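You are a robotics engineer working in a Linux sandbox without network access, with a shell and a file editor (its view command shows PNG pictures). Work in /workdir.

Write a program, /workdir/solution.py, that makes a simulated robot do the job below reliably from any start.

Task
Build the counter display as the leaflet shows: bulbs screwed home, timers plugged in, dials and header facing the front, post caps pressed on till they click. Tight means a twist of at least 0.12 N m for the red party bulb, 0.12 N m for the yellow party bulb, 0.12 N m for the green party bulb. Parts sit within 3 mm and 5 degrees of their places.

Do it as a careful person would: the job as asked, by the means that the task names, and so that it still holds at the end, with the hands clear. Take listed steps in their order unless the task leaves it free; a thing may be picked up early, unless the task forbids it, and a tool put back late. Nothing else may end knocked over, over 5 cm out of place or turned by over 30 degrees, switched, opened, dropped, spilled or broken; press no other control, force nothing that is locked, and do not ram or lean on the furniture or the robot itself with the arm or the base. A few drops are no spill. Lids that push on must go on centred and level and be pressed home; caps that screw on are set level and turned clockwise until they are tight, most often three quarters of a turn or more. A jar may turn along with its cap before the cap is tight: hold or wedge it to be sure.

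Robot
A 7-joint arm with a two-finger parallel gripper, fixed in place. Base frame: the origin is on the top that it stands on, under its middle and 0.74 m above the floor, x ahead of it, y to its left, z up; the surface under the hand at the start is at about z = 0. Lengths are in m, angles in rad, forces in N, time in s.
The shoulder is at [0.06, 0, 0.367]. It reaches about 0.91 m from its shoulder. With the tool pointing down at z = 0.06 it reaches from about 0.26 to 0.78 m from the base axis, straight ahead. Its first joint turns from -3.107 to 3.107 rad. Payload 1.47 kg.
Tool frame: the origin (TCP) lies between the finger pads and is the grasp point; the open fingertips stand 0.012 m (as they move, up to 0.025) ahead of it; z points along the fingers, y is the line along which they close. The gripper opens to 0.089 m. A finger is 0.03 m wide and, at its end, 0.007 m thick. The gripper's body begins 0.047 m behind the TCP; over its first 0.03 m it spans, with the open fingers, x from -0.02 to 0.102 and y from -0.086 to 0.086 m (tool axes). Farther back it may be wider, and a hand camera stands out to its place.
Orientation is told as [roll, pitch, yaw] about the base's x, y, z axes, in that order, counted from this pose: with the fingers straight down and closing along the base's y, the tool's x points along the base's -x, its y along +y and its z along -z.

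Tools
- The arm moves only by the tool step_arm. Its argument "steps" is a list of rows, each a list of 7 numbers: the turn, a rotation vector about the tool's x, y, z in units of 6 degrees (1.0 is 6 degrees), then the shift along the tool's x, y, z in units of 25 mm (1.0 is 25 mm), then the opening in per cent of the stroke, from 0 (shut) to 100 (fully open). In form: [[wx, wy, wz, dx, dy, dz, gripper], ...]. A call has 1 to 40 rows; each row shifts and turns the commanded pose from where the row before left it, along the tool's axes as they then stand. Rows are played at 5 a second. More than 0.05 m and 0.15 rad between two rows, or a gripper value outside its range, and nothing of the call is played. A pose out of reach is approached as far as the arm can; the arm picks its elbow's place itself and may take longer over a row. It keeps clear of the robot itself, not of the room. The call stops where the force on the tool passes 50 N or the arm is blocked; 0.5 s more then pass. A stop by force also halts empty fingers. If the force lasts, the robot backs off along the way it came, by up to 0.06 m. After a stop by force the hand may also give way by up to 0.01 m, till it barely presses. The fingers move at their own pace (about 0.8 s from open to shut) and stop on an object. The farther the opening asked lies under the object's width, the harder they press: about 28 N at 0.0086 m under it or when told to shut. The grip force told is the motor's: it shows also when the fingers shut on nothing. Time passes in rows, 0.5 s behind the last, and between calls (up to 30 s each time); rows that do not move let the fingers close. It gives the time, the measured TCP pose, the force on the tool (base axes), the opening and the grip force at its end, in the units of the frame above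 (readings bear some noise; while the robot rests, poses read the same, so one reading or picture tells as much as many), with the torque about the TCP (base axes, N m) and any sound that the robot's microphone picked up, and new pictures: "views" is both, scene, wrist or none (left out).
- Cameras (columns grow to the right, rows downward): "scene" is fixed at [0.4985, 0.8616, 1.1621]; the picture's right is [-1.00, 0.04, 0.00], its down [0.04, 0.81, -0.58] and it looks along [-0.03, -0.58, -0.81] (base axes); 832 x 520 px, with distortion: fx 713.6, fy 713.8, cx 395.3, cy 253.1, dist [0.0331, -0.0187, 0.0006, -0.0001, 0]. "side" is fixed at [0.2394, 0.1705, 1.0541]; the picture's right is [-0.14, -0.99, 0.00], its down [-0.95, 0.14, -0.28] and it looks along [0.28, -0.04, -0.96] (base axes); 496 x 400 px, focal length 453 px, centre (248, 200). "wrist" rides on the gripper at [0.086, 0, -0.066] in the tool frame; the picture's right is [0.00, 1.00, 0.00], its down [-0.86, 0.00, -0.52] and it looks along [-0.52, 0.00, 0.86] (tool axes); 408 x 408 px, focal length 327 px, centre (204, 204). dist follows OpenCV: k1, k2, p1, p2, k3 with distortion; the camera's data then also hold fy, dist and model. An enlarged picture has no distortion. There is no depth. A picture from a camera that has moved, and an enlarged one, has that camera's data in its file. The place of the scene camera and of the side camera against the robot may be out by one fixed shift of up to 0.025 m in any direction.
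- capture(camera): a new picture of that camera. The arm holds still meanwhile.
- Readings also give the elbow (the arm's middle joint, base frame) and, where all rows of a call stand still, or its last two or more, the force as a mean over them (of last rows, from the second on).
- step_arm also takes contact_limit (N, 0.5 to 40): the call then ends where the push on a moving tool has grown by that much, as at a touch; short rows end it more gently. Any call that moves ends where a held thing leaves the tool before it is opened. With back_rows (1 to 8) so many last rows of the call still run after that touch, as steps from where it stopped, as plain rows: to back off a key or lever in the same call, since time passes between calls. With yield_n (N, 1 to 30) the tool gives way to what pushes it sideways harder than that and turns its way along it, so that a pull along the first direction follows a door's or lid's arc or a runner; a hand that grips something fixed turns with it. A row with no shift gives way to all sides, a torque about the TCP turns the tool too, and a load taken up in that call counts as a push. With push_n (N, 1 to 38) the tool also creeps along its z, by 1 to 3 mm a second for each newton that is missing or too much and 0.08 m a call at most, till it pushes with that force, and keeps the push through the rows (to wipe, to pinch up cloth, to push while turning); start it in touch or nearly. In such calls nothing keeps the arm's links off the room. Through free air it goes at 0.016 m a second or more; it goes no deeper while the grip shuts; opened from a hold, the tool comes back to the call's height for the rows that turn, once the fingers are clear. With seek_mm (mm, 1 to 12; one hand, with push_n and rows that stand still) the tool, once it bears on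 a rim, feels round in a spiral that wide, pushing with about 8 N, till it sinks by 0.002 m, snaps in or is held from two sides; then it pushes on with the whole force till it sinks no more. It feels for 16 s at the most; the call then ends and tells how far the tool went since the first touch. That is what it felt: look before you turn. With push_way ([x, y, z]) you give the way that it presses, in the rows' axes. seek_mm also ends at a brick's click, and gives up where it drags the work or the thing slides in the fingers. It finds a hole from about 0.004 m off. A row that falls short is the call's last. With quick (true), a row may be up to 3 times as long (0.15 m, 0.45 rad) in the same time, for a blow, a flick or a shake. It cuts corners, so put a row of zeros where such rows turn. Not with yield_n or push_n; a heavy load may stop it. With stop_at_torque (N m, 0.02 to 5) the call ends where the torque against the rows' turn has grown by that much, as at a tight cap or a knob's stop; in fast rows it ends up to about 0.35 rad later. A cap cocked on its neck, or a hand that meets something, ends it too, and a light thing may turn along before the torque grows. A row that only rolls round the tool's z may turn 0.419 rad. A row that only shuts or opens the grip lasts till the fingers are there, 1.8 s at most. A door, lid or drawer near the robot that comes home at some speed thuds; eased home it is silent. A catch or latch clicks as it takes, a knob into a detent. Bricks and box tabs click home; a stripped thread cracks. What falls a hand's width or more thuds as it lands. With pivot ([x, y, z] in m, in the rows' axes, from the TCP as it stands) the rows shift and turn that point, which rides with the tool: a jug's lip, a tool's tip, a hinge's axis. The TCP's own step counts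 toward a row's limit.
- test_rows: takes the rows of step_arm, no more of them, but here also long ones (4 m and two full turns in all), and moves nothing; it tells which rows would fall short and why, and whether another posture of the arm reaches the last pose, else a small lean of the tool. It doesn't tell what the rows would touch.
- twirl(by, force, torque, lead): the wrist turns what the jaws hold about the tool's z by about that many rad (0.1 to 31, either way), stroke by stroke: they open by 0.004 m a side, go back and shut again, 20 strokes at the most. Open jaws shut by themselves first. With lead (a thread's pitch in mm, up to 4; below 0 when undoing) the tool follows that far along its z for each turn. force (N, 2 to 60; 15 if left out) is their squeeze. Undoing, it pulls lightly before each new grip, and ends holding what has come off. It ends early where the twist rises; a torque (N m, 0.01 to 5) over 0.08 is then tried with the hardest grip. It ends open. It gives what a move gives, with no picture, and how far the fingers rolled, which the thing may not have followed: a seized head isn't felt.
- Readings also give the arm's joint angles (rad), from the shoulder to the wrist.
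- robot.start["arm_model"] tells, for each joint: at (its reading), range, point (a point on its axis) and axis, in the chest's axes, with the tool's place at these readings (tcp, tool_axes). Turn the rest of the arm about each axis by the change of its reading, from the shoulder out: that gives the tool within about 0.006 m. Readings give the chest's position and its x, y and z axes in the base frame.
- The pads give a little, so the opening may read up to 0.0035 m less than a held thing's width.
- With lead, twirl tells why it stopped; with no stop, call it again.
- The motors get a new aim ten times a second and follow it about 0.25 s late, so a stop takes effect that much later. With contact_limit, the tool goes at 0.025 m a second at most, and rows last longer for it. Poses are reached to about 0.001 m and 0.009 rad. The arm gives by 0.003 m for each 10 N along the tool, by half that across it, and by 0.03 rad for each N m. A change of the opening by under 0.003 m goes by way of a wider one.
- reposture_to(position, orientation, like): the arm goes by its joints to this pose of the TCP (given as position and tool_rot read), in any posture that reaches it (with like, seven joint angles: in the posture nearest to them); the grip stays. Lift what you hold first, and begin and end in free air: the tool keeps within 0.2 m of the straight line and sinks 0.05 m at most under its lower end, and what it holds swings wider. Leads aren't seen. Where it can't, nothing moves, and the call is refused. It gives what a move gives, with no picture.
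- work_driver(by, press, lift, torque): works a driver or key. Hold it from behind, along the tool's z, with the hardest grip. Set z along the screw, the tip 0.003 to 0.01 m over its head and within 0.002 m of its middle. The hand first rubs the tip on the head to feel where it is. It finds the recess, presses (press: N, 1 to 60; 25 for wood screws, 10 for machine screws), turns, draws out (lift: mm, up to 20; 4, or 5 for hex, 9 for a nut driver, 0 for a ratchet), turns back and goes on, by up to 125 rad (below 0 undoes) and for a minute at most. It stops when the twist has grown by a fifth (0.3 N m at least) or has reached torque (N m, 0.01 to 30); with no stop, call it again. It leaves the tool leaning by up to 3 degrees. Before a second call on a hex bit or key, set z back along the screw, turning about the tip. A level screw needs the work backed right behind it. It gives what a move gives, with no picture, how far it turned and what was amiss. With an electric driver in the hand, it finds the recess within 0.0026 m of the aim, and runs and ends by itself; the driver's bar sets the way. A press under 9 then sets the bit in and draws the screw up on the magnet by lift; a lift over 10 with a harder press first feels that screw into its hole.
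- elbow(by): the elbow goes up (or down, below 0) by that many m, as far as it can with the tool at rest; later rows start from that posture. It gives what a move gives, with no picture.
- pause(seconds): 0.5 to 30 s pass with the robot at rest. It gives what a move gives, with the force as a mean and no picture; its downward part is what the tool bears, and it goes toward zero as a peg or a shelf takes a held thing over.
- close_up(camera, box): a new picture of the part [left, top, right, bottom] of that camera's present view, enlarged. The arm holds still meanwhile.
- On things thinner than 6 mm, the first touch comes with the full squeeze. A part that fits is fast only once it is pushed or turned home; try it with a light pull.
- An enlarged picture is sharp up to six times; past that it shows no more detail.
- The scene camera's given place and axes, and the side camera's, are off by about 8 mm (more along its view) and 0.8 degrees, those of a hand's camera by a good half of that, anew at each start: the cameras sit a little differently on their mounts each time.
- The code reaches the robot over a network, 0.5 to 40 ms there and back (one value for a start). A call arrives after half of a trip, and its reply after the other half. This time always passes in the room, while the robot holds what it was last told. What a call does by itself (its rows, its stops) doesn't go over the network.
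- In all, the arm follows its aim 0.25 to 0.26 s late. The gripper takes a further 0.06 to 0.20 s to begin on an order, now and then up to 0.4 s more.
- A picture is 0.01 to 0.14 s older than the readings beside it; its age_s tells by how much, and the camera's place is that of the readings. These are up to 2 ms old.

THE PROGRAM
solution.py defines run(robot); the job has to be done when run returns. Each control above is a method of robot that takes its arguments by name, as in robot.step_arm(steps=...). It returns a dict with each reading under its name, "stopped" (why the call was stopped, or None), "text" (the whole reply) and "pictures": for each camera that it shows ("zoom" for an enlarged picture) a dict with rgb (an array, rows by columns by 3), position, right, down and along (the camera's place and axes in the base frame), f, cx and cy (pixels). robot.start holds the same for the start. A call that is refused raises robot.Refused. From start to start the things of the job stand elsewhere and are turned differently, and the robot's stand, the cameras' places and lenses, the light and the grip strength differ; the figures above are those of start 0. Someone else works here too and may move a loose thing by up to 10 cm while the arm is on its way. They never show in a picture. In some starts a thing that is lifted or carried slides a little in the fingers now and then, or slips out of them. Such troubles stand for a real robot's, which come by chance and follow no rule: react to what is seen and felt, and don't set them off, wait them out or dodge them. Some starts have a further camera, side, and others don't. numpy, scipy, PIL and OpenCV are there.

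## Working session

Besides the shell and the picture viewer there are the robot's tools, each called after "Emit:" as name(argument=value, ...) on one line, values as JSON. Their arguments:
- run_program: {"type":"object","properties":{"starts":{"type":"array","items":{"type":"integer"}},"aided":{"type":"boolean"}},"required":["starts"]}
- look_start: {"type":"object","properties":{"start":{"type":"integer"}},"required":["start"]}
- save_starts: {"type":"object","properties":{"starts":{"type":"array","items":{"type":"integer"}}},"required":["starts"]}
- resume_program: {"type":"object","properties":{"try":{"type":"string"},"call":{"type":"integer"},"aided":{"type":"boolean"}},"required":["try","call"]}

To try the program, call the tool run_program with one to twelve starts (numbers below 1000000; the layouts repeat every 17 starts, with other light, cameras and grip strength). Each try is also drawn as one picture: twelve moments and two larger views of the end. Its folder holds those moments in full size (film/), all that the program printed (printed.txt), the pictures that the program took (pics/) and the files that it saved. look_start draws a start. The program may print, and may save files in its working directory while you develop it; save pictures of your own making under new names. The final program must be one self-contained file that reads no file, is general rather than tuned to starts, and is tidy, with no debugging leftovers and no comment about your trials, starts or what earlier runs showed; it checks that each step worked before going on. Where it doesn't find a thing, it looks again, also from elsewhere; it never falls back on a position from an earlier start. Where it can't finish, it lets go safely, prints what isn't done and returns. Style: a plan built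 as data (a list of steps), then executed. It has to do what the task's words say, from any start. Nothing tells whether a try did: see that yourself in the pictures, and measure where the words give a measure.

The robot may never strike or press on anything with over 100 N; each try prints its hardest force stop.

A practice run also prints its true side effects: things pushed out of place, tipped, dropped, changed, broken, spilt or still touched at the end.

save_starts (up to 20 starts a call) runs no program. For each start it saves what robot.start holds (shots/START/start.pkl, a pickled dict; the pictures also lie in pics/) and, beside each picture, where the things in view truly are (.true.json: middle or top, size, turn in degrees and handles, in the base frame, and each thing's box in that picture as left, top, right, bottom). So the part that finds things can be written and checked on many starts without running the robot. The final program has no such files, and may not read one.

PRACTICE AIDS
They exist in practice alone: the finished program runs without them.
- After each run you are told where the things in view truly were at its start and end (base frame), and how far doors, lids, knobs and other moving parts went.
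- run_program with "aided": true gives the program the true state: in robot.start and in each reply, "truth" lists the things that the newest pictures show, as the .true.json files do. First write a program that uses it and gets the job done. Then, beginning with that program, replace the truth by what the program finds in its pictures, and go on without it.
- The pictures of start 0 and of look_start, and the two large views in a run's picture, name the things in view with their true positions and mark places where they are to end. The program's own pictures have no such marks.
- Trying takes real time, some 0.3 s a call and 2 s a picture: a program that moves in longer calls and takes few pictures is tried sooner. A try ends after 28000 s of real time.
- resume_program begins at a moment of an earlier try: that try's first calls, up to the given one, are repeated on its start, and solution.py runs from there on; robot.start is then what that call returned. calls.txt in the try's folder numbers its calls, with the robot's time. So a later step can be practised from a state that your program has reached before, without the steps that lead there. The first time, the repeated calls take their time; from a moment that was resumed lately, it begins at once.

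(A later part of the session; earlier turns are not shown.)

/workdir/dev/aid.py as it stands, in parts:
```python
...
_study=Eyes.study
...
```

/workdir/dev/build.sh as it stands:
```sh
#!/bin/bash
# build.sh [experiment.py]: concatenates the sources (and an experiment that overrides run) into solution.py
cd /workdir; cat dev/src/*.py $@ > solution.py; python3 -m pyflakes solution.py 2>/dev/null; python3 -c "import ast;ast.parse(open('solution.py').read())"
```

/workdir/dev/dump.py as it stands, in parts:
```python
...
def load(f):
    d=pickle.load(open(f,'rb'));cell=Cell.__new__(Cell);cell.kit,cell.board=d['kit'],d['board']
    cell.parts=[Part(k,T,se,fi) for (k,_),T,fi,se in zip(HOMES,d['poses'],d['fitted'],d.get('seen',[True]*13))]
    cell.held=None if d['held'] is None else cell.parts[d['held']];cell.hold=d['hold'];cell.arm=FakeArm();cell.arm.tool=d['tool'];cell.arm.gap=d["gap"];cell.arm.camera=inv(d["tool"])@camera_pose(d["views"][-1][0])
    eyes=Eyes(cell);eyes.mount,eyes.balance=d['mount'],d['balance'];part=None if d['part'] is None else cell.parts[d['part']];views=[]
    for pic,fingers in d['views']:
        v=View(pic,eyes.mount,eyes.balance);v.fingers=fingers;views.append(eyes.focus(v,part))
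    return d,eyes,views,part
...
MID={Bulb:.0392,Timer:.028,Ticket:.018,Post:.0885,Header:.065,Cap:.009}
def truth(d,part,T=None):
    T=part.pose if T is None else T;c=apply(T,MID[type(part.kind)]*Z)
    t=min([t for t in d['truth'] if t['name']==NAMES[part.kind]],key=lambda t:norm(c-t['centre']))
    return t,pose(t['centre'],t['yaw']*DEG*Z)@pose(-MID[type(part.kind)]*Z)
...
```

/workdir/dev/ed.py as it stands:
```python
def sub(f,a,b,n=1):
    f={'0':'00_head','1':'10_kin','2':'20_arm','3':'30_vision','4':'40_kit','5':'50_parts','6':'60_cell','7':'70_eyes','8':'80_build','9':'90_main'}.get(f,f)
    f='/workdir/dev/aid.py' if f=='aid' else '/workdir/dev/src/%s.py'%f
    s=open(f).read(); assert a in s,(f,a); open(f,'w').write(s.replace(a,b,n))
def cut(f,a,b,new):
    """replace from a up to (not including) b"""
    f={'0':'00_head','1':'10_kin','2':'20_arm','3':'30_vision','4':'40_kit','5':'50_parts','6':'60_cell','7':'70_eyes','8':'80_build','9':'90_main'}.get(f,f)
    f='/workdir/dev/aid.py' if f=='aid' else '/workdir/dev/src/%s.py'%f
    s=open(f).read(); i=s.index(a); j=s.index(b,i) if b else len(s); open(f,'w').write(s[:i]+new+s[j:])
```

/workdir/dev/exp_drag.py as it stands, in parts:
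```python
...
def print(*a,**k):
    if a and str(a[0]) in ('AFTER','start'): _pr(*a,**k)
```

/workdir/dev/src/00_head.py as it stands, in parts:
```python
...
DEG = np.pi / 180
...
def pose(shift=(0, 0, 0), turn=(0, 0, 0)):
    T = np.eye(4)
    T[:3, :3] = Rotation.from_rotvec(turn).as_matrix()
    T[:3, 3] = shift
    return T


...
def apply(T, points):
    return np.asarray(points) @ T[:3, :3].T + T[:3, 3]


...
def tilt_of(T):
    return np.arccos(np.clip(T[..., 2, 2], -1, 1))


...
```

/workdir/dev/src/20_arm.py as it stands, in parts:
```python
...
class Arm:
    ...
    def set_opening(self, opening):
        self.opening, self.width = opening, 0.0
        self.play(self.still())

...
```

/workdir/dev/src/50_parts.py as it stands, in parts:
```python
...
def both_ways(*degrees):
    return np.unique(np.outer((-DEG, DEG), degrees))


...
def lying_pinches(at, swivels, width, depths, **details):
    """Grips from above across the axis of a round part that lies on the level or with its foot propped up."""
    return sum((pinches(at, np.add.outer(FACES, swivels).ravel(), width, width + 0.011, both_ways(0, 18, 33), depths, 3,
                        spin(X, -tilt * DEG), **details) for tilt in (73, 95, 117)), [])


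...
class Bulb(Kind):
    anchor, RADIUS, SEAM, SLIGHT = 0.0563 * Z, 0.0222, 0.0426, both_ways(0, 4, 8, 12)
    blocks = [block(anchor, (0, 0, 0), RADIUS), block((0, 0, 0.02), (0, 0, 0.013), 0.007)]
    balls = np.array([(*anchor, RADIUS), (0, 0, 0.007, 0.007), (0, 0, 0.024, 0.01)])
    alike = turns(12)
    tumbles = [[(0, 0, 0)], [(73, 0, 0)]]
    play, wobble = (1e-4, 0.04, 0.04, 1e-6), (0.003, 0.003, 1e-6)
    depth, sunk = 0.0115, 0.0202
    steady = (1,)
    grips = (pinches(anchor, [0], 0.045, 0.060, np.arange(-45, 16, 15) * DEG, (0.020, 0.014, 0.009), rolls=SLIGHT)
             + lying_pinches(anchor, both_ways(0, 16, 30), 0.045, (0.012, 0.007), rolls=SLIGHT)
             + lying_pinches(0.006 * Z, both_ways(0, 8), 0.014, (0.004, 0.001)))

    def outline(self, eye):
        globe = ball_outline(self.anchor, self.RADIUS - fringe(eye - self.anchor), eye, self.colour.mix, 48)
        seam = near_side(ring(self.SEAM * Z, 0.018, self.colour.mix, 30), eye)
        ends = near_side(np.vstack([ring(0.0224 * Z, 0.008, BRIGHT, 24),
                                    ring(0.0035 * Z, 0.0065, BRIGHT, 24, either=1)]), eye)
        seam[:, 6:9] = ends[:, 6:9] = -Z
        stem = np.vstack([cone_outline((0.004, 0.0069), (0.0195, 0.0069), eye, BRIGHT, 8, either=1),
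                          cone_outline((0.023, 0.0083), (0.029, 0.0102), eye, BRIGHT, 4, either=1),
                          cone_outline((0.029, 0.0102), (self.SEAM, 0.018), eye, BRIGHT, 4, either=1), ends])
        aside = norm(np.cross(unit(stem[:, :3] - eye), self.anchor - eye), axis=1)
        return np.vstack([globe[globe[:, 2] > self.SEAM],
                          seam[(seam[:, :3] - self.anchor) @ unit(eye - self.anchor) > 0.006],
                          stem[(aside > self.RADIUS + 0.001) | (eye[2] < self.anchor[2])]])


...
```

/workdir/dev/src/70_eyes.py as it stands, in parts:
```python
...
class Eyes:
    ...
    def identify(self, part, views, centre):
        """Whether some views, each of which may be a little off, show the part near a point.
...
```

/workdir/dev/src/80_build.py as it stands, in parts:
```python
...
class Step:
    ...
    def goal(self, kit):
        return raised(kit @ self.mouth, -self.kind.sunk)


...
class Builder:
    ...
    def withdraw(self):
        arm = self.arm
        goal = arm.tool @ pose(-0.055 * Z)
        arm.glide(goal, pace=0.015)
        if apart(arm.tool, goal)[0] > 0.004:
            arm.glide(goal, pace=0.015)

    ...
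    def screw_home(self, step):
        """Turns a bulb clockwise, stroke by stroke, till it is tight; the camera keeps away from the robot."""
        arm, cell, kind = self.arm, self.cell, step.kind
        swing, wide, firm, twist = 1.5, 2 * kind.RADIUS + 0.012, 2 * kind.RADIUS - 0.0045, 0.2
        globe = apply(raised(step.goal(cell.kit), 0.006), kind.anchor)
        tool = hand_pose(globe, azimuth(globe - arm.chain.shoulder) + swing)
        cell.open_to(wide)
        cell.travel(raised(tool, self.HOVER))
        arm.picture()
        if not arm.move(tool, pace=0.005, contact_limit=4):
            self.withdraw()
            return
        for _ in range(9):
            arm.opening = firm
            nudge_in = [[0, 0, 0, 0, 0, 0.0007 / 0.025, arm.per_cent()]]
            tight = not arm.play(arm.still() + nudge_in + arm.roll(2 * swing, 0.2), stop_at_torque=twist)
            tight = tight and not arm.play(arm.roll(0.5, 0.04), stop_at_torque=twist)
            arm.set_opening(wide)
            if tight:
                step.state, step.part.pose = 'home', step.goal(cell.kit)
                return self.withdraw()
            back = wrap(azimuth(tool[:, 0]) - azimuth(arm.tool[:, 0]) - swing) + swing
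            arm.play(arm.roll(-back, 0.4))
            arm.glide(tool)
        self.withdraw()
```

View /tmp/b.png

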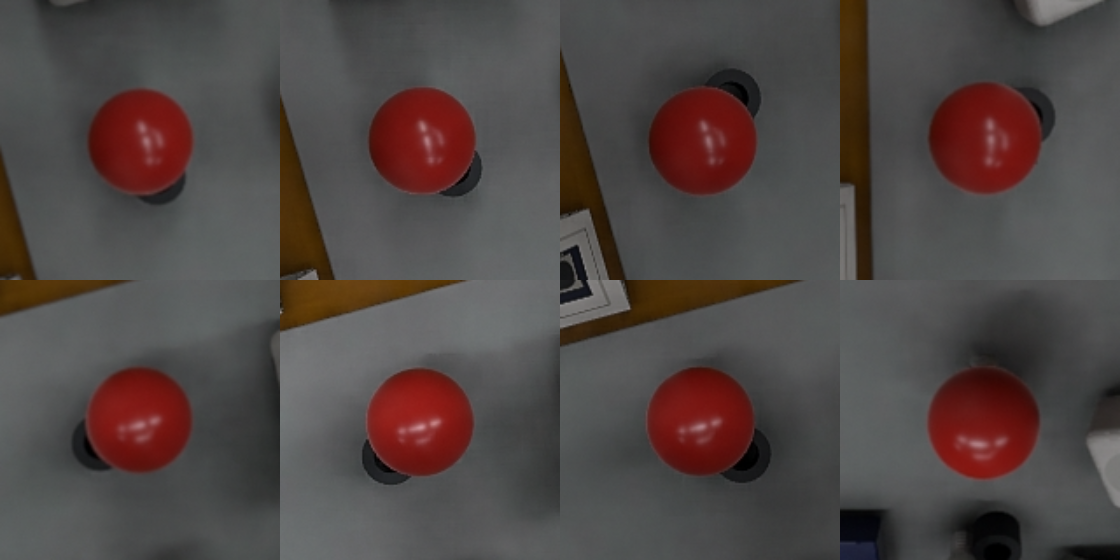

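```bash
cd /workdir/dev; export OMP_NUM_THREADS=1; python3 - <<'E'
from ed import *
sub('5','''             + lying_pinches(0.006 * Z, both_ways(0, 8), 0.014, (0.004, 0.001)))

''','''             + lying_pinches(0.006 * Z, both_ways(0, 8), 0.014, (0.004, 0.001)))

    def bedded(self, T, level, leeway=1):
        """The globe may hide the stem, but at its full height it tells that the bulb stands upright."""
        x, y, z = apply(T, self.anchor) - self.anchor
        return pose((x, y, level)) if abs(z - level) < 0.005 else super().bedded(T, level, leeway)

''')
sub('8','''            arm.set_opening(wide)
            if tight:
                step.state, step.part.pose = 'home', step.goal(cell.kit)
                return self.withdraw()
''','''            empty = arm.gap < firm + 0.001
            arm.set_opening(wide)
            if empty:
                break
            if tight:
                step.state, step.part.pose = 'home', step.goal(cell.kit)
                break
''')
E
bash build.sh; sed -n '/def screw_home/,$p' src/80_build.py
cat > t_study.py <<'E'
from dump import *
from multiprocessing import Pool
def one(f):
    d,eyes,views,part=load(f);t,G=truth(d,part);was=tilt_of(part.pose)/DEG
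    if norm(apply(part.pose,MID[Bulb]*Z)-t['centre'])>.03 or len(views)<2: return None
    part.seen=False;ok=eyes.identify(part,views,part.place)
    return f[14:],ok,round(was),round(tilt_of(part.pose)/DEG),t['tilt'],(1000*norm(apply(part.pose,MID[Bulb]*Z)-t['centre'])).round(1)
fs=sorted(glob.glob('/workdir/runs/06[134]_start*/d*_study[012].pkl'));print(len(fs))
with Pool(2) as p: R=[r for r in p.map(one,fs) if r]
print(len(R))
for r in R:
    if not r[1] or abs(r[3]-r[4])>5 or abs(r[2]-r[4])>5 or r[5]>2.5: print(r)
E
timeout 200 python3 t_study.py; grep -h -o 'gap [0-9.]*' ../runs/06[134]_*/printed.txt | sort | uniq -c | awk '{printf "%s:%s ",$3,$1}'
```

```text
    def screw_home(self, step):
        """Turns a bulb clockwise, stroke by stroke, till it is tight; the camera keeps away from the robot."""
        arm, cell, kind = self.arm, self.cell, step.kind
        swing, wide, firm, twist = 1.5, 2 * kind.RADIUS + 0.012, 2 * kind.RADIUS - 0.0045, 0.2
        globe = apply(raised(step.goal(cell.kit), 0.006), kind.anchor)
        tool = hand_pose(globe, azimuth(globe - arm.chain.shoulder) + swing)
        cell.open_to(wide)
        cell.travel(raised(tool, self.HOVER))
        arm.picture()
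        if not arm.move(tool, pace=0.005, contact_limit=4):
            self.withdraw()
            return
        for _ in range(9):
            arm.opening = firm
            nudge_in = [[0, 0, 0, 0, 0, 0.0007 / 0.025, arm.per_cent()]]
            tight = not arm.play(arm.still() + nudge_in + arm.roll(2 * swing, 0.2), stop_at_torque=twist)
            tight = tight and not arm.play(arm.roll(0.5, 0.04), stop_at_torque=twist)
            empty = arm.gap < firm + 0.001
            arm.set_opening(wide)
            if empty:
                break
            if tight:
                step.state, step.part.pose = 'home', step.goal(cell.kit)
                break
            back = wrap(azimuth(tool[:, 0]) - azimuth(arm.tool[:, 0]) - swing) + swing
            arm.play(arm.roll(-back, 0.4))
            arm.glide(tool)
        self.withdraw()


36
36
('061_start243/d0015_study0.pkl', True, 33, 0, 0, np.float64(0.7))
('061_start248/d0015_study0.pkl', True, 0, 0, 7, np.float64(2.9))
('064_start273/d0016_study0.pkl', True, 34, 0, 0, np.float64(0.3))
('064_start280/d0015_study0.pkl', True, 40, 0, 0, np.float64(0.4))
('064_start285/d0015_study0.pkl', True, 33, 0, 0, np.float64(1.5))
38.8:1 38.9:2 39.1:1 39.2:1 39.4:2 39.5:1 39.7:2 39.8:1 39.9:2 40.0:4 40.2:1 43.3:4 43.4:9 43.5:11 43.6:34 43.7:29 43.8:55 43.9:88 44.0:103 44.1:103 44.2:78 44.3:110 44.4:126 44.5:77 44.6:28 44.7:7 44.8:3 
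```

```bash
cd /workdir; awk 'length>120' solution.py | wc -l; python3 -m pyflakes solution.py; python3 - <<'E'
import ast,re,collections
s=open('solution.py').read();t=ast.parse(s)
names=set()
for n in ast.walk(t):
    if isinstance(n,(ast.FunctionDef,ast.ClassDef)): names.add(n.name)
    if isinstance(n,ast.Name) and isinstance(n.ctx,ast.Store): names.add(n.id)
    if isinstance(n,ast.Attribute) and isinstance(n.ctx,ast.Store): names.add(n.attr)
    if isinstance(n,ast.arg): names.add(n.arg)
c=collections.Counter(re.findall(r'\w+',s))
print([n for n in names if c[n]<2])
E
sed -n 1,100p dev/src/00_head.py; grep -n -i -E 'start [0-9]|trial|debug|TODO|earlier run|open\(|pickle|truth' solution.py | cut -c1-150
```

```text
0
['run']
"""Builds the counter display: bulbs, timers, tickets, posts, header and caps.

The kit frame has its origin on the table under the plinth's middle, x to the right as seen from the front,
y to the back and z up.  Poses are 4 x 4 matrices; lengths are in m, angles in rad, forces in N.
"""
import contextlib
import itertools
from dataclasses import dataclass, replace

import cv2
import numpy as np
from numpy.linalg import inv, norm
from scipy.ndimage import gaussian_filter1d
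from scipy.spatial.transform import Rotation

DEG = np.pi / 180
QUARTERS = np.arange(4) * 90 * DEG
X, Y, Z = np.eye(3)


class Trouble(Exception):
    """A step did not work out; it may be tried again."""


class Lost(Trouble):
    """The part has left the fingers."""


class Stumped(Trouble):
    """The part cannot be found or taken hold of."""


# ---------------------------------------------------------------- poses

def pose(shift=(0, 0, 0), turn=(0, 0, 0)):
    T = np.eye(4)
    T[:3, :3] = Rotation.from_rotvec(turn).as_matrix()
    T[:3, 3] = shift
    return T


def spin(axis, angle):
    return pose(turn=np.multiply(axis, angle))


def turn_of(T):
    return Rotation.from_matrix(T[..., :3, :3]).as_rotvec()


def apply(T, points):
    return np.asarray(points) @ T[:3, :3].T + T[:3, 3]


def unit(v):
    return v / np.maximum(norm(v, axis=-1, keepdims=True), 1e-12)


def raised(T, height):
    return pose(height * Z) @ T


def between(A, B, share):
    T = A @ pose(turn=share * turn_of(inv(A) @ B))
    T[:3, 3] = A[:3, 3] + share * (B[:3, 3] - A[:3, 3])
    return T


def apart(A, B):
    """Distance and angle between two poses."""
    return norm(A[:3, 3] - B[:3, 3]), norm(turn_of(inv(A) @ B))


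def is_near(A, B, distance, angle):
    return np.less(apart(A, B), (distance, angle)).all()


def tilt_of(T):
    return np.arccos(np.clip(T[..., 2, 2], -1, 1))


def azimuth(v):
    return np.arctan2(v[1], v[0])


def wrap(angle):
    return (angle + np.pi) % (2 * np.pi) - np.pi


DOWN = spin(Y, np.pi)


def hand_pose(at, side, lean=0.0):
    """Fingers down at a point, the camera towards the azimuth `side`.

    A positive lean turns the hand about its closing line so that the camera rises.
    """
    return pose(at, (side + np.pi) * Z) @ DOWN @ spin(Y, lean)


642:        def misses(trial):
643:            return np.concatenate([((view.pixels(apply(place(trial), points)) - found) * normals).sum(1)
1873:            trials = [shifted(plumb, cell.hold, (0, 0, slide, roll, swing, 0))
1875:            trials.sort(key=lambda trial: -likeness(view, kind, tool @ trial, 0.004))
1876:            return [measure(plumb, [view], trial, (0.002, 0.0012, 0.0007), 0.004) for trial in trials[:8]]
1890:            trials = [trial for _, trial, _ in fits] + [shifted(plumb, trial, (0, 0, 0, 0, swing / 7, 0))
1891:                                                        for trial in (cell.hold, hold) for swing in swings[1::2]]
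1892:            _, closer, result = best(measure(plumb, views, trial, (0.001, 0.0006, 0.0004)) for trial in trials)
python3.13: No module named pyflakes
```

```bash
cd /workdir; sed -i 's/empty = arm.gap < firm + 0.001$/empty = arm.gap < firm + 0.0015/' dev/src/80_build.py; bash dev/build.sh; cp -r dev/src dev/bak/src_066; tail -12 solution.py; md5sum solution.py
```

```text
    builder.look_over()


def run(robot):
    builder = Builder(robot, make_plan())
    for stage in (build, Builder.stand_back):
        try:
            stage(builder)
        except (Trouble, robot.Refused) as trouble:
            print(f'Stopped: {trouble}')
    left = [step.title for step in builder.plan if step.state != 'done']
    print('Not done: ' + '; '.join(left) if left else 'The display is built.')
e9c5d337363a64e2b5fcdb4d43163d5e  solution.py
```

Emit:
run_program(starts=[300,301,302,303,304,305,306,307,308,309,310,313])

```text
start 300: the program ran to its end; ended at 592 s after 1314 calls; force stops 0; side effects: none; picture: runs/066_start300/film.png
truly, at the start (base frame, m): grooved post middle [0.658, 0.254, 0.098], turned -135.0 degrees; grooved post middle [0.729, 0.183, 0.098], turned -135.0 degrees; header board middle [0.75, 0.261, 0.074], turned -45.0 degrees; red price ticket middle [0.662, 0.137, 0.027], turned -135.0 degrees; yellow price ticket middle [0.711, 0.088, 0.027], turned -135.0 degrees; green price ticket middle [0.612, 0.187, 0.027], turned -135.0 degrees; post cap middle [0.595, 0.296, 0.018], turned -135.0 degrees; post cap middle [0.545, 0.247, 0.018], turned -135.0 degrees; red party bulb middle [0.347, -0.241, 0.048], turned -135.0 degrees; yellow party bulb middle [0.22, -0.114, 0.048], turned -135.0 degrees; green party bulb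 middle [0.294, -0.16, 0.048], turned 15.0 degrees; dial timer middle [0.163, -0.22, 0.04], turned -135.0 degrees; dial timer middle [0.255, -0.314, 0.038], turned 140.0 degrees; display leaflet middle [0.647, -0.195, 0.133], turned -135.0 degrees; display plinth middle [0.407, 0.045, 0.04], turned -135.0 degrees; display kit board middle [0.457, -0.004, 0.019], turned -135.0 degrees
truly, at the end (base frame, m): grooved post middle [0.658, 0.254, 0.098], turned -135.0 degrees; grooved post middle [0.729, 0.183, 0.098], turned -135.0 degrees; header board middle [0.75, 0.261, 0.074], turned -45.0 degrees; red price ticket middle [0.662, 0.137, 0.027], turned -135.0 degrees; yellow price ticket middle [0.711, 0.088, 0.027], turned -135.0 degrees; green price ticket middle [0.612, 0.187, 0.027], turned -135.0 degrees; post cap middle [0.595, 0.296, 0.018], turned -135.0 degrees; post cap middle [0.545, 0.247, 0.018], turned -135.0 degrees; red party bulb middle [0.347, -0.241, 0.048], turned -135.0 degrees; yellow party bulb middle [0.22, -0.114, 0.048], turned -135.0 degrees; green party bulb middle [0.294, -0.16, 0.048], turned 15.0 degrees; dial timer middle [0.163, -0.22, 0.04], turned -135.0 degrees; dial timer middle [0.255, -0.314, 0.038], turned 140.0 degrees; display plinth middle [0.407, 0.045, 0.04], turned -135.0 degrees; display kit board middle [0.457, -0.004, 0.019], turned -135.0 degrees
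screw in the red bulb: it does not keep still
screw in the red bulb: it does not keep still
screw in the red bulb: it does not keep still
screw in the red bulb: it does not keep still
screw in the red bulb: it does not keep still
screw in the red bulb: it does not keep still
screw in the red bulb: it does not keep still
screw in the red bulb: it does not keep still
screw in the red bulb: it does not keep still
screw in the red bulb: it does not keep still
screw in the yellow bulb: it does not keep still
screw in the yellow bulb: it does not keep still
screw in the yellow bulb: it does not keep still
screw in the yellow bulb: it does not keep still
screw in the yellow bulb: it does not keep still
screw in the yellow bulb: it does not keep still
screw in the yellow bulb: it does not keep still
screw in the yellow bulb: it does not keep still
screw in the yellow bulb: it does not keep still
screw in the yellow bulb: it does not keep still
screw in the green bulb: it does not keep still
screw in the green bulb: it does not keep still
screw in the green bulb: it does not keep still
screw in the green bulb: it does not keep still
screw in the green bulb: it does not keep still
screw in the green bulb: it does not keep still
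screw in the green bulb: it does not keep still
screw in the green bulb: it does not keep still
screw in the green bulb: it does not keep still
screw in the green bulb: it does not keep still
screw in the red bulb: it does not keep still
screw in the red bulb: it does not keep still
screw in the red bulb: it does not keep still
screw in the red bulb: it does not keep still
screw in the red bulb: it does not keep still
screw in the red bulb: it does not keep still
screw in the red bulb: it does not keep still
screw in the red bulb: it does not keep still
screw in the red bulb: it does not keep still
screw in the red bulb: it does not keep still
Not done: screw in the red bulb; screw in the yellow bulb; screw in the green bulb; plug in the left timer; plug in the right timer; slot in the red ticket; slot in the yellow ticket; slot in the green ticket; stand up the left post; stand up the right post; slide in the header; press on the left cap; press on the right cap

start 301: the program ran to its end; ended at 589 s after 1314 calls; force stops 0; side effects: none; picture: runs/066_start301/film.png
truly, at the start (base frame, m): grooved post middle [0.286, 0.645, 0.098], turned -90.0 degrees; grooved post middle [0.386, 0.645, 0.098], turned -90.0 degrees; header board middle [0.346, 0.715, 0.074], turned 0.0 degrees; red price ticket middle [0.371, 0.565, 0.027], turned -90.0 degrees; yellow price ticket middle [0.441, 0.565, 0.027], turned -90.0 degrees; green price ticket middle [0.301, 0.565, 0.027], turned -90.0 degrees; post cap middle [0.211, 0.63, 0.018], turned -90.0 degrees; post cap middle [0.211, 0.56, 0.018], turned -90.0 degrees; red party bulb middle [0.416, 0.075, 0.048], turned -90.0 degrees; yellow party bulb middle [0.236, 0.075, 0.048], turned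 -90.0 degrees; green party bulb middle [0.326, 0.075, 0.048], turned -90.0 degrees; dial timer middle [0.281, 0.001, 0.035], turned 117.0 degrees; dial timer middle [0.41, -0.028, 0.04], turned 103.0 degrees; display leaflet middle [0.596, 0.32, 0.133], turned -90.0 degrees; display kit board middle [0.326, 0.32, 0.019], turned -90.0 degrees; display plinth middle [0.256, 0.32, 0.04], turned -90.0 degrees
truly, at the end (base frame, m): grooved post middle [0.286, 0.645, 0.098], turned -90.0 degrees; grooved post middle [0.386, 0.645, 0.098], turned -90.0 degrees; header board middle [0.346, 0.715, 0.074], turned 0.0 degrees; red price ticket middle [0.371, 0.565, 0.027], turned -90.0 degrees; yellow price ticket middle [0.441, 0.565, 0.027], turned -90.0 degrees; green price ticket middle [0.301, 0.565, 0.027], turned -90.0 degrees; post cap middle [0.211, 0.63, 0.018], turned -90.0 degrees; post cap middle [0.211, 0.56, 0.018], turned -90.0 degrees; red party bulb middle [0.416, 0.075, 0.048], turned -90.0 degrees; yellow party bulb middle [0.236, 0.075, 0.048], turned -90.0 degrees; green party bulb middle [0.326, 0.075, 0.048], turned -90.0 degrees; dial timer middle [0.281, 0.001, 0.035], turned 117.0 degrees; dial timer middle [0.41, -0.028, 0.04], turned 103.0 degrees; display plinth middle [0.256, 0.32, 0.04], turned -90.0 degrees; display kit board middle [0.326, 0.32, 0.019], turned -90.0 degrees; display leaflet middle [0.596, 0.32, 0.133], turned -90.0 degrees
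screw in the red bulb: it does not keep still
screw in the red bulb: it does not keep still
screw in the red bulb: it does not keep still
screw in the red bulb: it does not keep still
screw in the red bulb: it does not keep still
screw in the red bulb: it does not keep still
screw in the red bulb: it does not keep still
screw in the red bulb: it does not keep still
screw in the red bulb: it does not keep still
screw in the red bulb: it does not keep still
screw in the yellow bulb: it does not keep still
screw in the yellow bulb: it does not keep still
screw in the yellow bulb: it does not keep still
screw in the yellow bulb: it does not keep still
screw in the yellow bulb: it does not keep still
screw in the yellow bulb: it does not keep still
screw in the yellow bulb: it does not keep still
screw in the yellow bulb: it does not keep still
screw in the yellow bulb: it does not keep still
screw in the yellow bulb: it does not keep still
screw in the green bulb: it does not keep still
screw in the green bulb: it does not keep still
screw in the green bulb: it does not keep still
screw in the green bulb: it does not keep still
screw in the green bulb: it does not keep still
screw in the green bulb: it does not keep still
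screw in the green bulb: it does not keep still
screw in the green bulb: it does not keep still
screw in the green bulb: it does not keep still
screw in the green bulb: it does not keep still
screw in the red bulb: it does not keep still
screw in the red bulb: it does not keep still
screw in the red bulb: it does not keep still
screw in the red bulb: it does not keep still
screw in the red bulb: it does not keep still
screw in the red bulb: it does not keep still
screw in the red bulb: it does not keep still
screw in the red bulb: it does not keep still
screw in the red bulb: it does not keep still
screw in the red bulb: it does not keep still
Not done: screw in the red bulb; screw in the yellow bulb; screw in the green bulb; plug in the left timer; plug in the right timer; slot in the red ticket; slot in the yellow ticket; slot in the green ticket; stand up the left post; stand up the right post; slide in the header; press on the left cap; press on the right cap

start 302: the program ran to its end; ended at 588 s after 1062 calls; force stops 0; side effects: none; picture: runs/066_start302/film.png
truly, at the start (base frame, m): grooved post middle [0.286, 0.645, 0.098], turned -90.0 degrees; grooved post middle [0.386, 0.645, 0.098], turned -90.0 degrees; header board middle [0.346, 0.715, 0.074], turned 0.0 degrees; red price ticket middle [0.371, 0.565, 0.027], turned -90.0 degrees; yellow price ticket middle [0.441, 0.565, 0.027], turned -90.0 degrees; green price ticket middle [0.301, 0.565, 0.027], turned -90.0 degrees; post cap middle [0.211, 0.63, 0.018], turned -90.0 degrees; post cap middle [0.226, 0.542, 0.018], turned 80.0 degrees; red party bulb middle [0.436, 0.082, 0.048], turned -90.0 degrees; yellow party bulb middle [0.236, 0.075, 0.048], turned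 -90.0 degrees; green party bulb middle [0.322, 0.095, 0.048], turned -124.0 degrees; dial timer middle [0.283, 0.0, 0.035], turned 179.0 degrees; dial timer middle [0.409, -0.017, 0.036], turned 24.0 degrees; display plinth middle [0.256, 0.32, 0.04], turned -90.0 degrees; display kit board middle [0.326, 0.32, 0.019], turned -90.0 degrees; display leaflet middle [0.596, 0.32, 0.133], turned -90.0 degrees
truly, at the end (base frame, m): grooved post middle [0.286, 0.645, 0.098], turned -90.0 degrees; grooved post middle [0.386, 0.645, 0.098], turned -90.0 degrees; header board middle [0.346, 0.715, 0.074], turned 0.0 degrees; red price ticket middle [0.371, 0.565, 0.027], turned -90.0 degrees; yellow price ticket middle [0.441, 0.565, 0.027], turned -90.0 degrees; green price ticket middle [0.301, 0.565, 0.027], turned -90.0 degrees; post cap middle [0.211, 0.63, 0.018], turned -90.0 degrees; post cap middle [0.226, 0.542, 0.018], turned 80.0 degrees; red party bulb middle [0.436, 0.082, 0.048], turned -90.0 degrees; yellow party bulb middle [0.261, 0.319, 0.083], turned -56.0 degrees; green party bulb middle [0.322, 0.095, 0.048], turned -124.0 degrees; dial timer middle [0.283, 0.0, 0.035], turned 179.0 degrees; dial timer middle [0.409, -0.016, 0.036], turned 24.0 degrees; display plinth middle [0.256, 0.319, 0.04], turned -90.0 degrees; display kit board middle [0.326, 0.32, 0.019], turned -90.0 degrees; display leaflet middle [0.596, 0.32, 0.133], turned -90.0 degrees
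screw in the red bulb: it does not keep still
screw in the red bulb: it does not keep still
screw in the red bulb: it does not keep still
screw in the red bulb: it does not keep still
screw in the red bulb: it does not keep still
screw in the red bulb: it does not keep still
screw in the red bulb: it does not keep still
screw in the red bulb: it does not keep still
screw in the red bulb: it does not keep still
screw in the red bulb: it does not keep still
screw in the green bulb: it does not keep still
screw in the green bulb: it does not keep still
screw in the green bulb: it does not keep still
screw in the green bulb: it does not keep still
screw in the green bulb: it does not keep still
screw in the green bulb: it does not keep still
screw in the green bulb: it does not keep still
screw in the green bulb: it does not keep still
screw in the green bulb: it does not keep still
screw in the green bulb: it does not keep still
screw in the red bulb: it does not keep still
screw in the red bulb: it does not keep still
screw in the red bulb: it does not keep still
screw in the red bulb: it does not keep still
screw in the red bulb: it does not keep still
screw in the red bulb: it does not keep still
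screw in the red bulb: it does not keep still
screw in the red bulb: it does not keep still
screw in the red bulb: it does not keep still
screw in the red bulb: it does not keep still
Not done: screw in the red bulb; screw in the green bulb; plug in the left timer; plug in the right timer; slot in the red ticket; slot in the yellow ticket; slot in the green ticket; stand up the left post; stand up the right post; slide in the header; press on the left cap; press on the right cap

start 303: the program ran to its end; ended at 697 s after 1119 calls; force stops 0; side effects: none; picture: runs/066_start303/film.png
truly, at the start (base frame, m): grooved post middle [0.286, 0.345, 0.098], turned -90.0 degrees; grooved post middle [0.386, 0.345, 0.098], turned -90.0 degrees; header board middle [0.346, 0.415, 0.074], turned 0.0 degrees; red price ticket middle [0.371, 0.265, 0.027], turned -90.0 degrees; yellow price ticket middle [0.441, 0.265, 0.027], turned -90.0 degrees; green price ticket middle [0.301, 0.265, 0.027], turned -90.0 degrees; post cap middle [0.231, 0.336, 0.018], turned -117.0 degrees; post cap middle [0.211, 0.26, 0.018], turned -90.0 degrees; red party bulb middle [0.432, -0.241, 0.048], turned 42.0 degrees; yellow party bulb middle [0.236, -0.225, 0.048], turned -90.0 degrees; green party bulb middle [0.312, -0.244, 0.048], turned 47.0 degrees; dial timer middle [0.271, -0.34, 0.04], turned -90.0 degrees; dial timer middle [0.401, -0.34, 0.04], turned -90.0 degrees; display leaflet middle [0.596, 0.02, 0.133], turned -90.0 degrees; display kit board middle [0.326, 0.02, 0.019], turned -90.0 degrees; display plinth middle [0.256, 0.02, 0.04], turned -90.0 degrees
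truly, at the end (base frame, m): grooved post middle [0.286, 0.345, 0.098], turned -90.0 degrees; grooved post middle [0.386, 0.345, 0.098], turned -90.0 degrees; header board middle [0.346, 0.415, 0.074], turned 0.0 degrees; red price ticket middle [0.371, 0.265, 0.027], turned -90.0 degrees; yellow price ticket middle [0.441, 0.265, 0.027], turned -90.0 degrees; green price ticket middle [0.301, 0.265, 0.027], turned -90.0 degrees; post cap middle [0.231, 0.336, 0.018], turned -117.0 degrees; post cap middle [0.211, 0.26, 0.018], turned -90.0 degrees; red party bulb middle [0.261, 0.092, 0.083], turned 104.0 degrees; yellow party bulb middle [0.236, -0.225, 0.048], turned -90.0 degrees; green party bulb middle [0.26, -0.052, 0.083], turned -12.0 degrees; dial timer middle [0.271, -0.34, 0.04], turned -90.0 degrees; dial timer middle [0.401, -0.34, 0.04], turned -90.0 degrees; display plinth middle [0.256, 0.02, 0.04], turned -90.0 degrees; display kit board middle [0.326, 0.02, 0.019], turned -90.0 degrees; display leaflet middle [0.596, 0.02, 0.133], turned -90.0 degrees
screw in the red bulb: it does not keep still
screw in the red bulb: it does not keep still
screw in the red bulb: it does not keep still
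screw in the red bulb: it does not keep still
screw in the red bulb: it does not keep still
screw in the red bulb: it does not keep still
screw in the red bulb: it does not keep still
screw in the red bulb: it does not keep still
screw in the red bulb: it does not keep still
screw in the red bulb: it does not keep still
screw in the yellow bulb: it does not keep still
screw in the yellow bulb: it does not keep still
screw in the yellow bulb: it does not keep still
screw in the yellow bulb: it does not keep still
screw in the yellow bulb: it does not keep still
screw in the yellow bulb: it does not keep still
screw in the yellow bulb: it does not keep still
screw in the yellow bulb: it does not keep still
screw in the yellow bulb: it does not keep still
screw in the yellow bulb: it does not keep still
screw in the yellow bulb: it does not keep still
screw in the yellow bulb: it does not keep still
screw in the yellow bulb: it does not keep still
screw in the yellow bulb: it does not keep still
screw in the yellow bulb: it does not keep still
screw in the yellow bulb: it does not keep still
screw in the yellow bulb: it does not keep still
screw in the yellow bulb: it does not keep still
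screw in the yellow bulb: it does not keep still
screw in the yellow bulb: it does not keep still
Not done: screw in the yellow bulb; plug in the left timer; plug in the right timer; slot in the red ticket; slot in the yellow ticket; slot in the green ticket; stand up the left post; stand up the right post; slide in the header; press on the left cap; press on the right cap

start 304: the program ran to its end; ended at 568 s after 1050 calls; force stops 0; side effects: none; picture: runs/066_start304/film.png
truly, at the start (base frame, m): grooved post middle [0.286, 0.645, 0.098], turned -90.0 degrees; grooved post middle [0.386, 0.645, 0.098], turned -90.0 degrees; header board middle [0.346, 0.715, 0.074], turned 0.0 degrees; red price ticket middle [0.371, 0.565, 0.027], turned -90.0 degrees; yellow price ticket middle [0.441, 0.565, 0.027], turned -90.0 degrees; green price ticket middle [0.301, 0.565, 0.027], turned -90.0 degrees; post cap middle [0.199, 0.616, 0.018], turned 151.0 degrees; post cap middle [0.211, 0.56, 0.018], turned -90.0 degrees; red party bulb middle [0.416, 0.075, 0.048], turned -90.0 degrees; yellow party bulb middle [0.236, 0.075, 0.048], turned -90.0 degrees; green party bulb middle [0.326, 0.075, 0.048], turned -90.0 degrees; dial timer middle [0.275, -0.016, 0.038], turned -5.0 degrees; dial timer middle [0.404, -0.015, 0.035], turned 38.0 degrees; display leaflet middle [0.596, 0.32, 0.133], turned -90.0 degrees; display kit board middle [0.326, 0.32, 0.019], turned -90.0 degrees; blue tape gun middle [0.332, -0.216, 0.029], turned 2.0 degrees
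truly, at the end (base frame, m): grooved post middle [0.286, 0.645, 0.098], turned -90.0 degrees; grooved post middle [0.386, 0.645, 0.098], turned -90.0 degrees; header board middle [0.346, 0.715, 0.074], turned 0.0 degrees; red price ticket middle [0.371, 0.565, 0.027], turned -90.0 degrees; yellow price ticket middle [0.441, 0.565, 0.027], turned -90.0 degrees; green price ticket middle [0.301, 0.565, 0.027], turned -90.0 degrees; post cap middle [0.199, 0.616, 0.018], turned 151.0 degrees; post cap middle [0.211, 0.56, 0.018], turned -90.0 degrees; red party bulb middle [0.416, 0.075, 0.048], turned -90.0 degrees; yellow party bulb middle [0.261, 0.32, 0.083], turned -58.0 degrees; green party bulb middle [0.326, 0.075, 0.048], turned -90.0 degrees; dial timer middle [0.275, -0.016, 0.038], turned -5.0 degrees; dial timer middle [0.404, -0.015, 0.035], turned 38.0 degrees; display plinth middle [0.256, 0.32, 0.04], turned -90.0 degrees; display kit board middle [0.326, 0.32, 0.019], turned -90.0 degrees
screw in the red bulb: it does not keep still
screw in the red bulb: it does not keep still
screw in the red bulb: it does not keep still
screw in the red bulb: it does not keep still
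screw in the red bulb: it does not keep still
screw in the red bulb: it does not keep still
screw in the red bulb: it does not keep still
screw in the red bulb: it does not keep still
screw in the red bulb: it does not keep still
screw in the red bulb: it does not keep still
screw in the green bulb: it does not keep still
screw in the green bulb: it does not keep still
screw in the green bulb: it does not keep still
screw in the green bulb: it does not keep still
screw in the green bulb: it does not keep still
screw in the green bulb: it does not keep still
screw in the green bulb: it does not keep still
screw in the green bulb: it does not keep still
screw in the green bulb: it does not keep still
screw in the green bulb: it does not keep still
screw in the red bulb: it does not keep still
screw in the red bulb: it does not keep still
screw in the red bulb: it does not keep still
screw in the red bulb: it does not keep still
screw in the red bulb: it does not keep still
screw in the red bulb: it does not keep still
screw in the red bulb: it does not keep still
screw in the red bulb: it does not keep still
screw in the red bulb: it does not keep still
screw in the red bulb: it does not keep still
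Not done: screw in the red bulb; screw in the green bulb; plug in the left timer; plug in the right timer; slot in the red ticket; slot in the yellow ticket; slot in the green ticket; stand up the left post; stand up the right post; slide in the header; press on the left cap; press on the right cap

start 305: the program ran to its end; ended at 577 s after 1053 calls; force stops 0; side effects: none; picture: runs/066_start305/film.png
truly, at the start (base frame, m): grooved post middle [0.694, 0.289, 0.098], turned -135.0 degrees; grooved post middle [0.764, 0.218, 0.098], turned -135.0 degrees; header board middle [0.786, 0.296, 0.074], turned -45.0 degrees; red price ticket middle [0.697, 0.172, 0.027], turned -135.0 degrees; yellow price ticket middle [0.747, 0.123, 0.027], turned -135.0 degrees; green price ticket middle [0.648, 0.222, 0.027], turned -135.0 degrees; post cap middle [0.654, 0.33, 0.018], turned -10.0 degrees; post cap middle [0.581, 0.282, 0.018], turned -135.0 degrees; red party bulb middle [0.383, -0.206, 0.048], turned -135.0 degrees; yellow party bulb middle [0.27, -0.062, 0.048], turned -60.0 degrees; green party bulb middle [0.319, -0.142, 0.048], turned -135.0 degrees; dial timer middle [0.199, -0.185, 0.04], turned -135.0 degrees; dial timer middle [0.306, -0.267, 0.04], turned -138.0 degrees; display plinth middle [0.443, 0.081, 0.04], turned -135.0 degrees; display kit board middle [0.492, 0.031, 0.019], turned -135.0 degrees
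truly, at the end (base frame, m): grooved post middle [0.694, 0.289, 0.098], turned -135.0 degrees; grooved post middle [0.764, 0.218, 0.098], turned -135.0 degrees; header board middle [0.786, 0.296, 0.074], turned -45.0 degrees; red price ticket middle [0.697, 0.172, 0.027], turned -135.0 degrees; yellow price ticket middle [0.747, 0.123, 0.027], turned -135.0 degrees; green price ticket middle [0.648, 0.222, 0.027], turned -135.0 degrees; post cap middle [0.654, 0.33, 0.018], turned -10.0 degrees; post cap middle [0.581, 0.282, 0.018], turned -135.0 degrees; red party bulb middle [0.383, -0.206, 0.048], turned -135.0 degrees; yellow party bulb middle [0.445, 0.076, 0.083], turned -43.0 degrees; green party bulb middle [0.319, -0.142, 0.048], turned -135.0 degrees; dial timer middle [0.199, -0.185, 0.04], turned -135.0 degrees; dial timer middle [0.306, -0.267, 0.04], turned -138.0 degrees; display plinth middle [0.442, 0.08, 0.04], turned -135.0 degrees; display kit board middle [0.492, 0.031, 0.019], turned -135.0 degrees
screw in the red bulb: it does not keep still
screw in the red bulb: it does not keep still
screw in the red bulb: it does not keep still
screw in the red bulb: it does not keep still
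screw in the red bulb: it does not keep still
screw in the red bulb: it does not keep still
screw in the red bulb: it does not keep still
screw in the red bulb: it does not keep still
screw in the red bulb: it does not keep still
screw in the red bulb: it does not keep still
screw in the green bulb: it does not keep still
screw in the green bulb: it does not keep still
screw in the green bulb: it does not keep still
screw in the green bulb: it does not keep still
screw in the green bulb: it does not keep still
screw in the green bulb: it does not keep still
screw in the green bulb: it does not keep still
screw in the green bulb: it does not keep still
screw in the green bulb: it does not keep still
screw in the green bulb: it does not keep still
screw in the red bulb: it does not keep still
screw in the red bulb: it does not keep still
screw in the red bulb: it does not keep still
screw in the red bulb: it does not keep still
screw in the red bulb: it does not keep still
screw in the red bulb: it does not keep still
screw in the red bulb: it does not keep still
screw in the red bulb: it does not keep still
screw in the red bulb: it does not keep still
screw in the red bulb: it does not keep still
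Not done: screw in the red bulb; screw in the green bulb; plug in the left timer; plug in the right timer; slot in the red ticket; slot in the yellow ticket; slot in the green ticket; stand up the left post; stand up the right post; slide in the header; press on the left cap; press on the right cap

start 306: the program ran to its end; ended at 579 s after 1313 calls; force stops 0; side effects: none; picture: runs/066_start306/film.png
truly, at the start (base frame, m): grooved post middle [0.694, 0.289, 0.098], turned -135.0 degrees; grooved post middle [0.764, 0.218, 0.098], turned -135.0 degrees; header board middle [0.786, 0.296, 0.074], turned -45.0 degrees; red price ticket middle [0.697, 0.172, 0.027], turned -135.0 degrees; yellow price ticket middle [0.747, 0.123, 0.027], turned -135.0 degrees; green price ticket middle [0.648, 0.222, 0.027], turned -135.0 degrees; post cap middle [0.63, 0.331, 0.018], turned -135.0 degrees; post cap middle [0.581, 0.282, 0.018], turned -135.0 degrees; red party bulb middle [0.372, -0.224, 0.048], turned -34.0 degrees; yellow party bulb middle [0.255, -0.079, 0.048], turned -135.0 degrees; green party bulb middle [0.319, -0.142, 0.048], turned -135.0 degrees; dial timer middle [0.199, -0.185, 0.04], turned -135.0 degrees; dial timer middle [0.291, -0.277, 0.04], turned -135.0 degrees; blue tape gun middle [0.117, -0.352, 0.029], turned -43.0 degrees; display leaflet middle [0.698, -0.152, 0.133], turned -135.0 degrees; display kit board middle [0.492, 0.031, 0.019], turned -135.0 degrees
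truly, at the end (base frame, m): grooved post middle [0.694, 0.289, 0.098], turned -135.0 degrees; grooved post middle [0.764, 0.218, 0.098], turned -135.0 degrees; header board middle [0.786, 0.296, 0.074], turned -45.0 degrees; red price ticket middle [0.697, 0.172, 0.027], turned -135.0 degrees; yellow price ticket middle [0.747, 0.123, 0.027], turned -135.0 degrees; green price ticket middle [0.648, 0.222, 0.027], turned -135.0 degrees; post cap middle [0.63, 0.331, 0.018], turned -135.0 degrees; post cap middle [0.581, 0.282, 0.018], turned -135.0 degrees; red party bulb middle [0.372, -0.224, 0.048], turned -34.0 degrees; yellow party bulb middle [0.255, -0.079, 0.048], turned -135.0 degrees; green party bulb middle [0.319, -0.142, 0.048], turned -135.0 degrees; dial timer middle [0.199, -0.185, 0.04], turned -135.0 degrees; dial timer middle [0.291, -0.277, 0.04], turned -135.0 degrees; display plinth middle [0.443, 0.081, 0.04], turned -135.0 degrees; display kit board middle [0.492, 0.031, 0.019], turned -135.0 degrees
screw in the red bulb: it does not keep still
screw in the red bulb: it does not keep still
screw in the red bulb: it does not keep still
screw in the red bulb: it does not keep still
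screw in the red bulb: it does not keep still
screw in the red bulb: it does not keep still
screw in the red bulb: it does not keep still
screw in the red bulb: it does not keep still
screw in the red bulb: it does not keep still
screw in the red bulb: it does not keep still
screw in the yellow bulb: it does not keep still
screw in the yellow bulb: it does not keep still
screw in the yellow bulb: it does not keep still
screw in the yellow bulb: it does not keep still
screw in the yellow bulb: it does not keep still
screw in the yellow bulb: it does not keep still
screw in the yellow bulb: it does not keep still
screw in the yellow bulb: it does not keep still
screw in the yellow bulb: it does not keep still
screw in the yellow bulb: it does not keep still
screw in the green bulb: it does not keep still
screw in the green bulb: it does not keep still
screw in the green bulb: it does not keep still
screw in the green bulb: it does not keep still
screw in the green bulb: it does not keep still
screw in the green bulb: it does not keep still
screw in the green bulb: it does not keep still
screw in the green bulb: it does not keep still
screw in the green bulb: it does not keep still
screw in the green bulb: it does not keep still
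screw in the red bulb: it does not keep still
screw in the red bulb: it does not keep still
screw in the red bulb: it does not keep still
screw in the red bulb: it does not keep still
screw in the red bulb: it does not keep still
screw in the red bulb: it does not keep still
screw in the red bulb: it does not keep still
screw in the red bulb: it does not keep still
screw in the red bulb: it does not keep still
screw in the red bulb: it does not keep still
Not done: screw in the red bulb; screw in the yellow bulb; screw in the green bulb; plug in the left timer; plug in the right timer; slot in the red ticket; slot in the yellow ticket; slot in the green ticket; stand up the left post; stand up the right post; slide in the header; press on the left cap; press on the right cap

start 307: the program ran to its end; ended at 624 s after 1315 calls; force stops 0; side effects: none; picture: runs/066_start307/film.png
truly, at the start (base frame, m): grooved post middle [0.694, 0.289, 0.098], turned -135.0 degrees; grooved post middle [0.764, 0.218, 0.098], turned -135.0 degrees; header board middle [0.786, 0.296, 0.074], turned -45.0 degrees; red price ticket middle [0.697, 0.172, 0.027], turned -135.0 degrees; yellow price ticket middle [0.747, 0.123, 0.027], turned -135.0 degrees; green price ticket middle [0.648, 0.222, 0.027], turned -135.0 degrees; post cap middle [0.63, 0.331, 0.018], turned -135.0 degrees; post cap middle [0.583, 0.262, 0.018], turned -3.0 degrees; red party bulb middle [0.378, -0.227, 0.048], turned -43.0 degrees; yellow party bulb middle [0.255, -0.079, 0.048], turned -135.0 degrees; green party bulb middle [0.319, -0.142, 0.048], turned -135.0 degrees; dial timer middle [0.199, -0.185, 0.04], turned -135.0 degrees; dial timer middle [0.291,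 -0.277, 0.04], turned -135.0 degrees; display leaflet middle [0.683, -0.16, 0.133], turned -135.0 degrees; display kit board middle [0.492, 0.031, 0.019], turned -135.0 degrees; display plinth middle [0.443, 0.081, 0.04], turned -135.0 degrees
truly, at the end (base frame, m): grooved post middle [0.694, 0.289, 0.098], turned -135.0 degrees; grooved post middle [0.764, 0.218, 0.098], turned -135.0 degrees; header board middle [0.786, 0.296, 0.074], turned -45.0 degrees; red price ticket middle [0.697, 0.172, 0.027], turned -135.0 degrees; yellow price ticket middle [0.747, 0.123, 0.027], turned -135.0 degrees; green price ticket middle [0.648, 0.222, 0.027], turned -135.0 degrees; post cap middle [0.63, 0.331, 0.018], turned -135.0 degrees; post cap middle [0.583, 0.262, 0.018], turned -3.0 degrees; red party bulb middle [0.378, -0.227, 0.048], turned -43.0 degrees; yellow party bulb middle [0.255, -0.079, 0.048], turned -135.0 degrees; green party bulb middle [0.319, -0.142, 0.048], turned -135.0 degrees; dial timer middle [0.199, -0.185, 0.04], turned -135.0 degrees; dial timer middle [0.291, -0.277, 0.04], turned -135.0 degrees; display plinth middle [0.443, 0.081, 0.04], turned -135.0 degrees; display kit board middle [0.492, 0.031, 0.019], turned -135.0 degrees
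screw in the red bulb: it does not keep still
screw in the red bulb: it does not keep still
screw in the red bulb: it does not keep still
screw in the red bulb: it does not keep still
screw in the red bulb: it does not keep still
screw in the red bulb: it does not keep still
screw in the red bulb: it does not keep still
screw in the red bulb: it does not keep still
screw in the red bulb: it does not keep still
screw in the red bulb: it does not keep still
screw in the yellow bulb: it does not keep still
screw in the yellow bulb: it does not keep still
screw in the yellow bulb: it does not keep still
screw in the yellow bulb: it does not keep still
screw in the yellow bulb: it does not keep still
screw in the yellow bulb: it does not keep still
screw in the yellow bulb: it does not keep still
screw in the yellow bulb: it does not keep still
screw in the yellow bulb: it does not keep still
screw in the yellow bulb: it does not keep still
screw in the green bulb: it does not keep still
screw in the green bulb: it does not keep still
screw in the green bulb: it does not keep still
screw in the green bulb: it does not keep still
screw in the green bulb: it does not keep still
screw in the green bulb: it does not keep still
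screw in the green bulb: it does not keep still
screw in the green bulb: it does not keep still
screw in the green bulb: it does not keep still
screw in the green bulb: it does not keep still
screw in the red bulb: it does not keep still
screw in the red bulb: it does not keep still
screw in the red bulb: it does not keep still
screw in the red bulb: it does not keep still
screw in the red bulb: it does not keep still
screw in the red bulb: it does not keep still
screw in the red bulb: it does not keep still
screw in the red bulb: it does not keep still
screw in the red bulb: it does not keep still
screw in the red bulb: it does not keep still
Not done: screw in the red bulb; screw in the yellow bulb; screw in the green bulb; plug in the left timer; plug in the right timer; slot in the red ticket; slot in the yellow ticket; slot in the green ticket; stand up the left post; stand up the right post; slide in the header; press on the left cap; press on the right cap

start 308: the program ran to its end; ended at 744 s after 470 calls; force stops 0; side effects: none; picture: runs/066_start308/film.png
truly, at the start (base frame, m): grooved post middle [0.286, 0.445, 0.098], turned -90.0 degrees; grooved post middle [0.386, 0.445, 0.098], turned -90.0 degrees; header board middle [0.346, 0.515, 0.074], turned 0.0 degrees; red price ticket middle [0.371, 0.365, 0.027], turned -90.0 degrees; yellow price ticket middle [0.441, 0.365, 0.027], turned -90.0 degrees; green price ticket middle [0.301, 0.365, 0.027], turned -90.0 degrees; post cap middle [0.211, 0.43, 0.018], turned -90.0 degrees; post cap middle [0.206, 0.375, 0.018], turned 6.0 degrees; red party bulb middle [0.425, -0.144, 0.048], turned -33.0 degrees; yellow party bulb middle [0.236, -0.125, 0.048], turned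 -90.0 degrees; green party bulb middle [0.326, -0.125, 0.048], turned -90.0 degrees; dial timer middle [0.271, -0.24, 0.04], turned -90.0 degrees; dial timer middle [0.395, -0.255, 0.04], turned -45.0 degrees; display leaflet middle [0.596, 0.12, 0.133], turned -90.0 degrees; display kit board middle [0.326, 0.12, 0.019], turned -90.0 degrees; blue tape gun middle [0.332, -0.416, 0.029], turned 2.0 degrees
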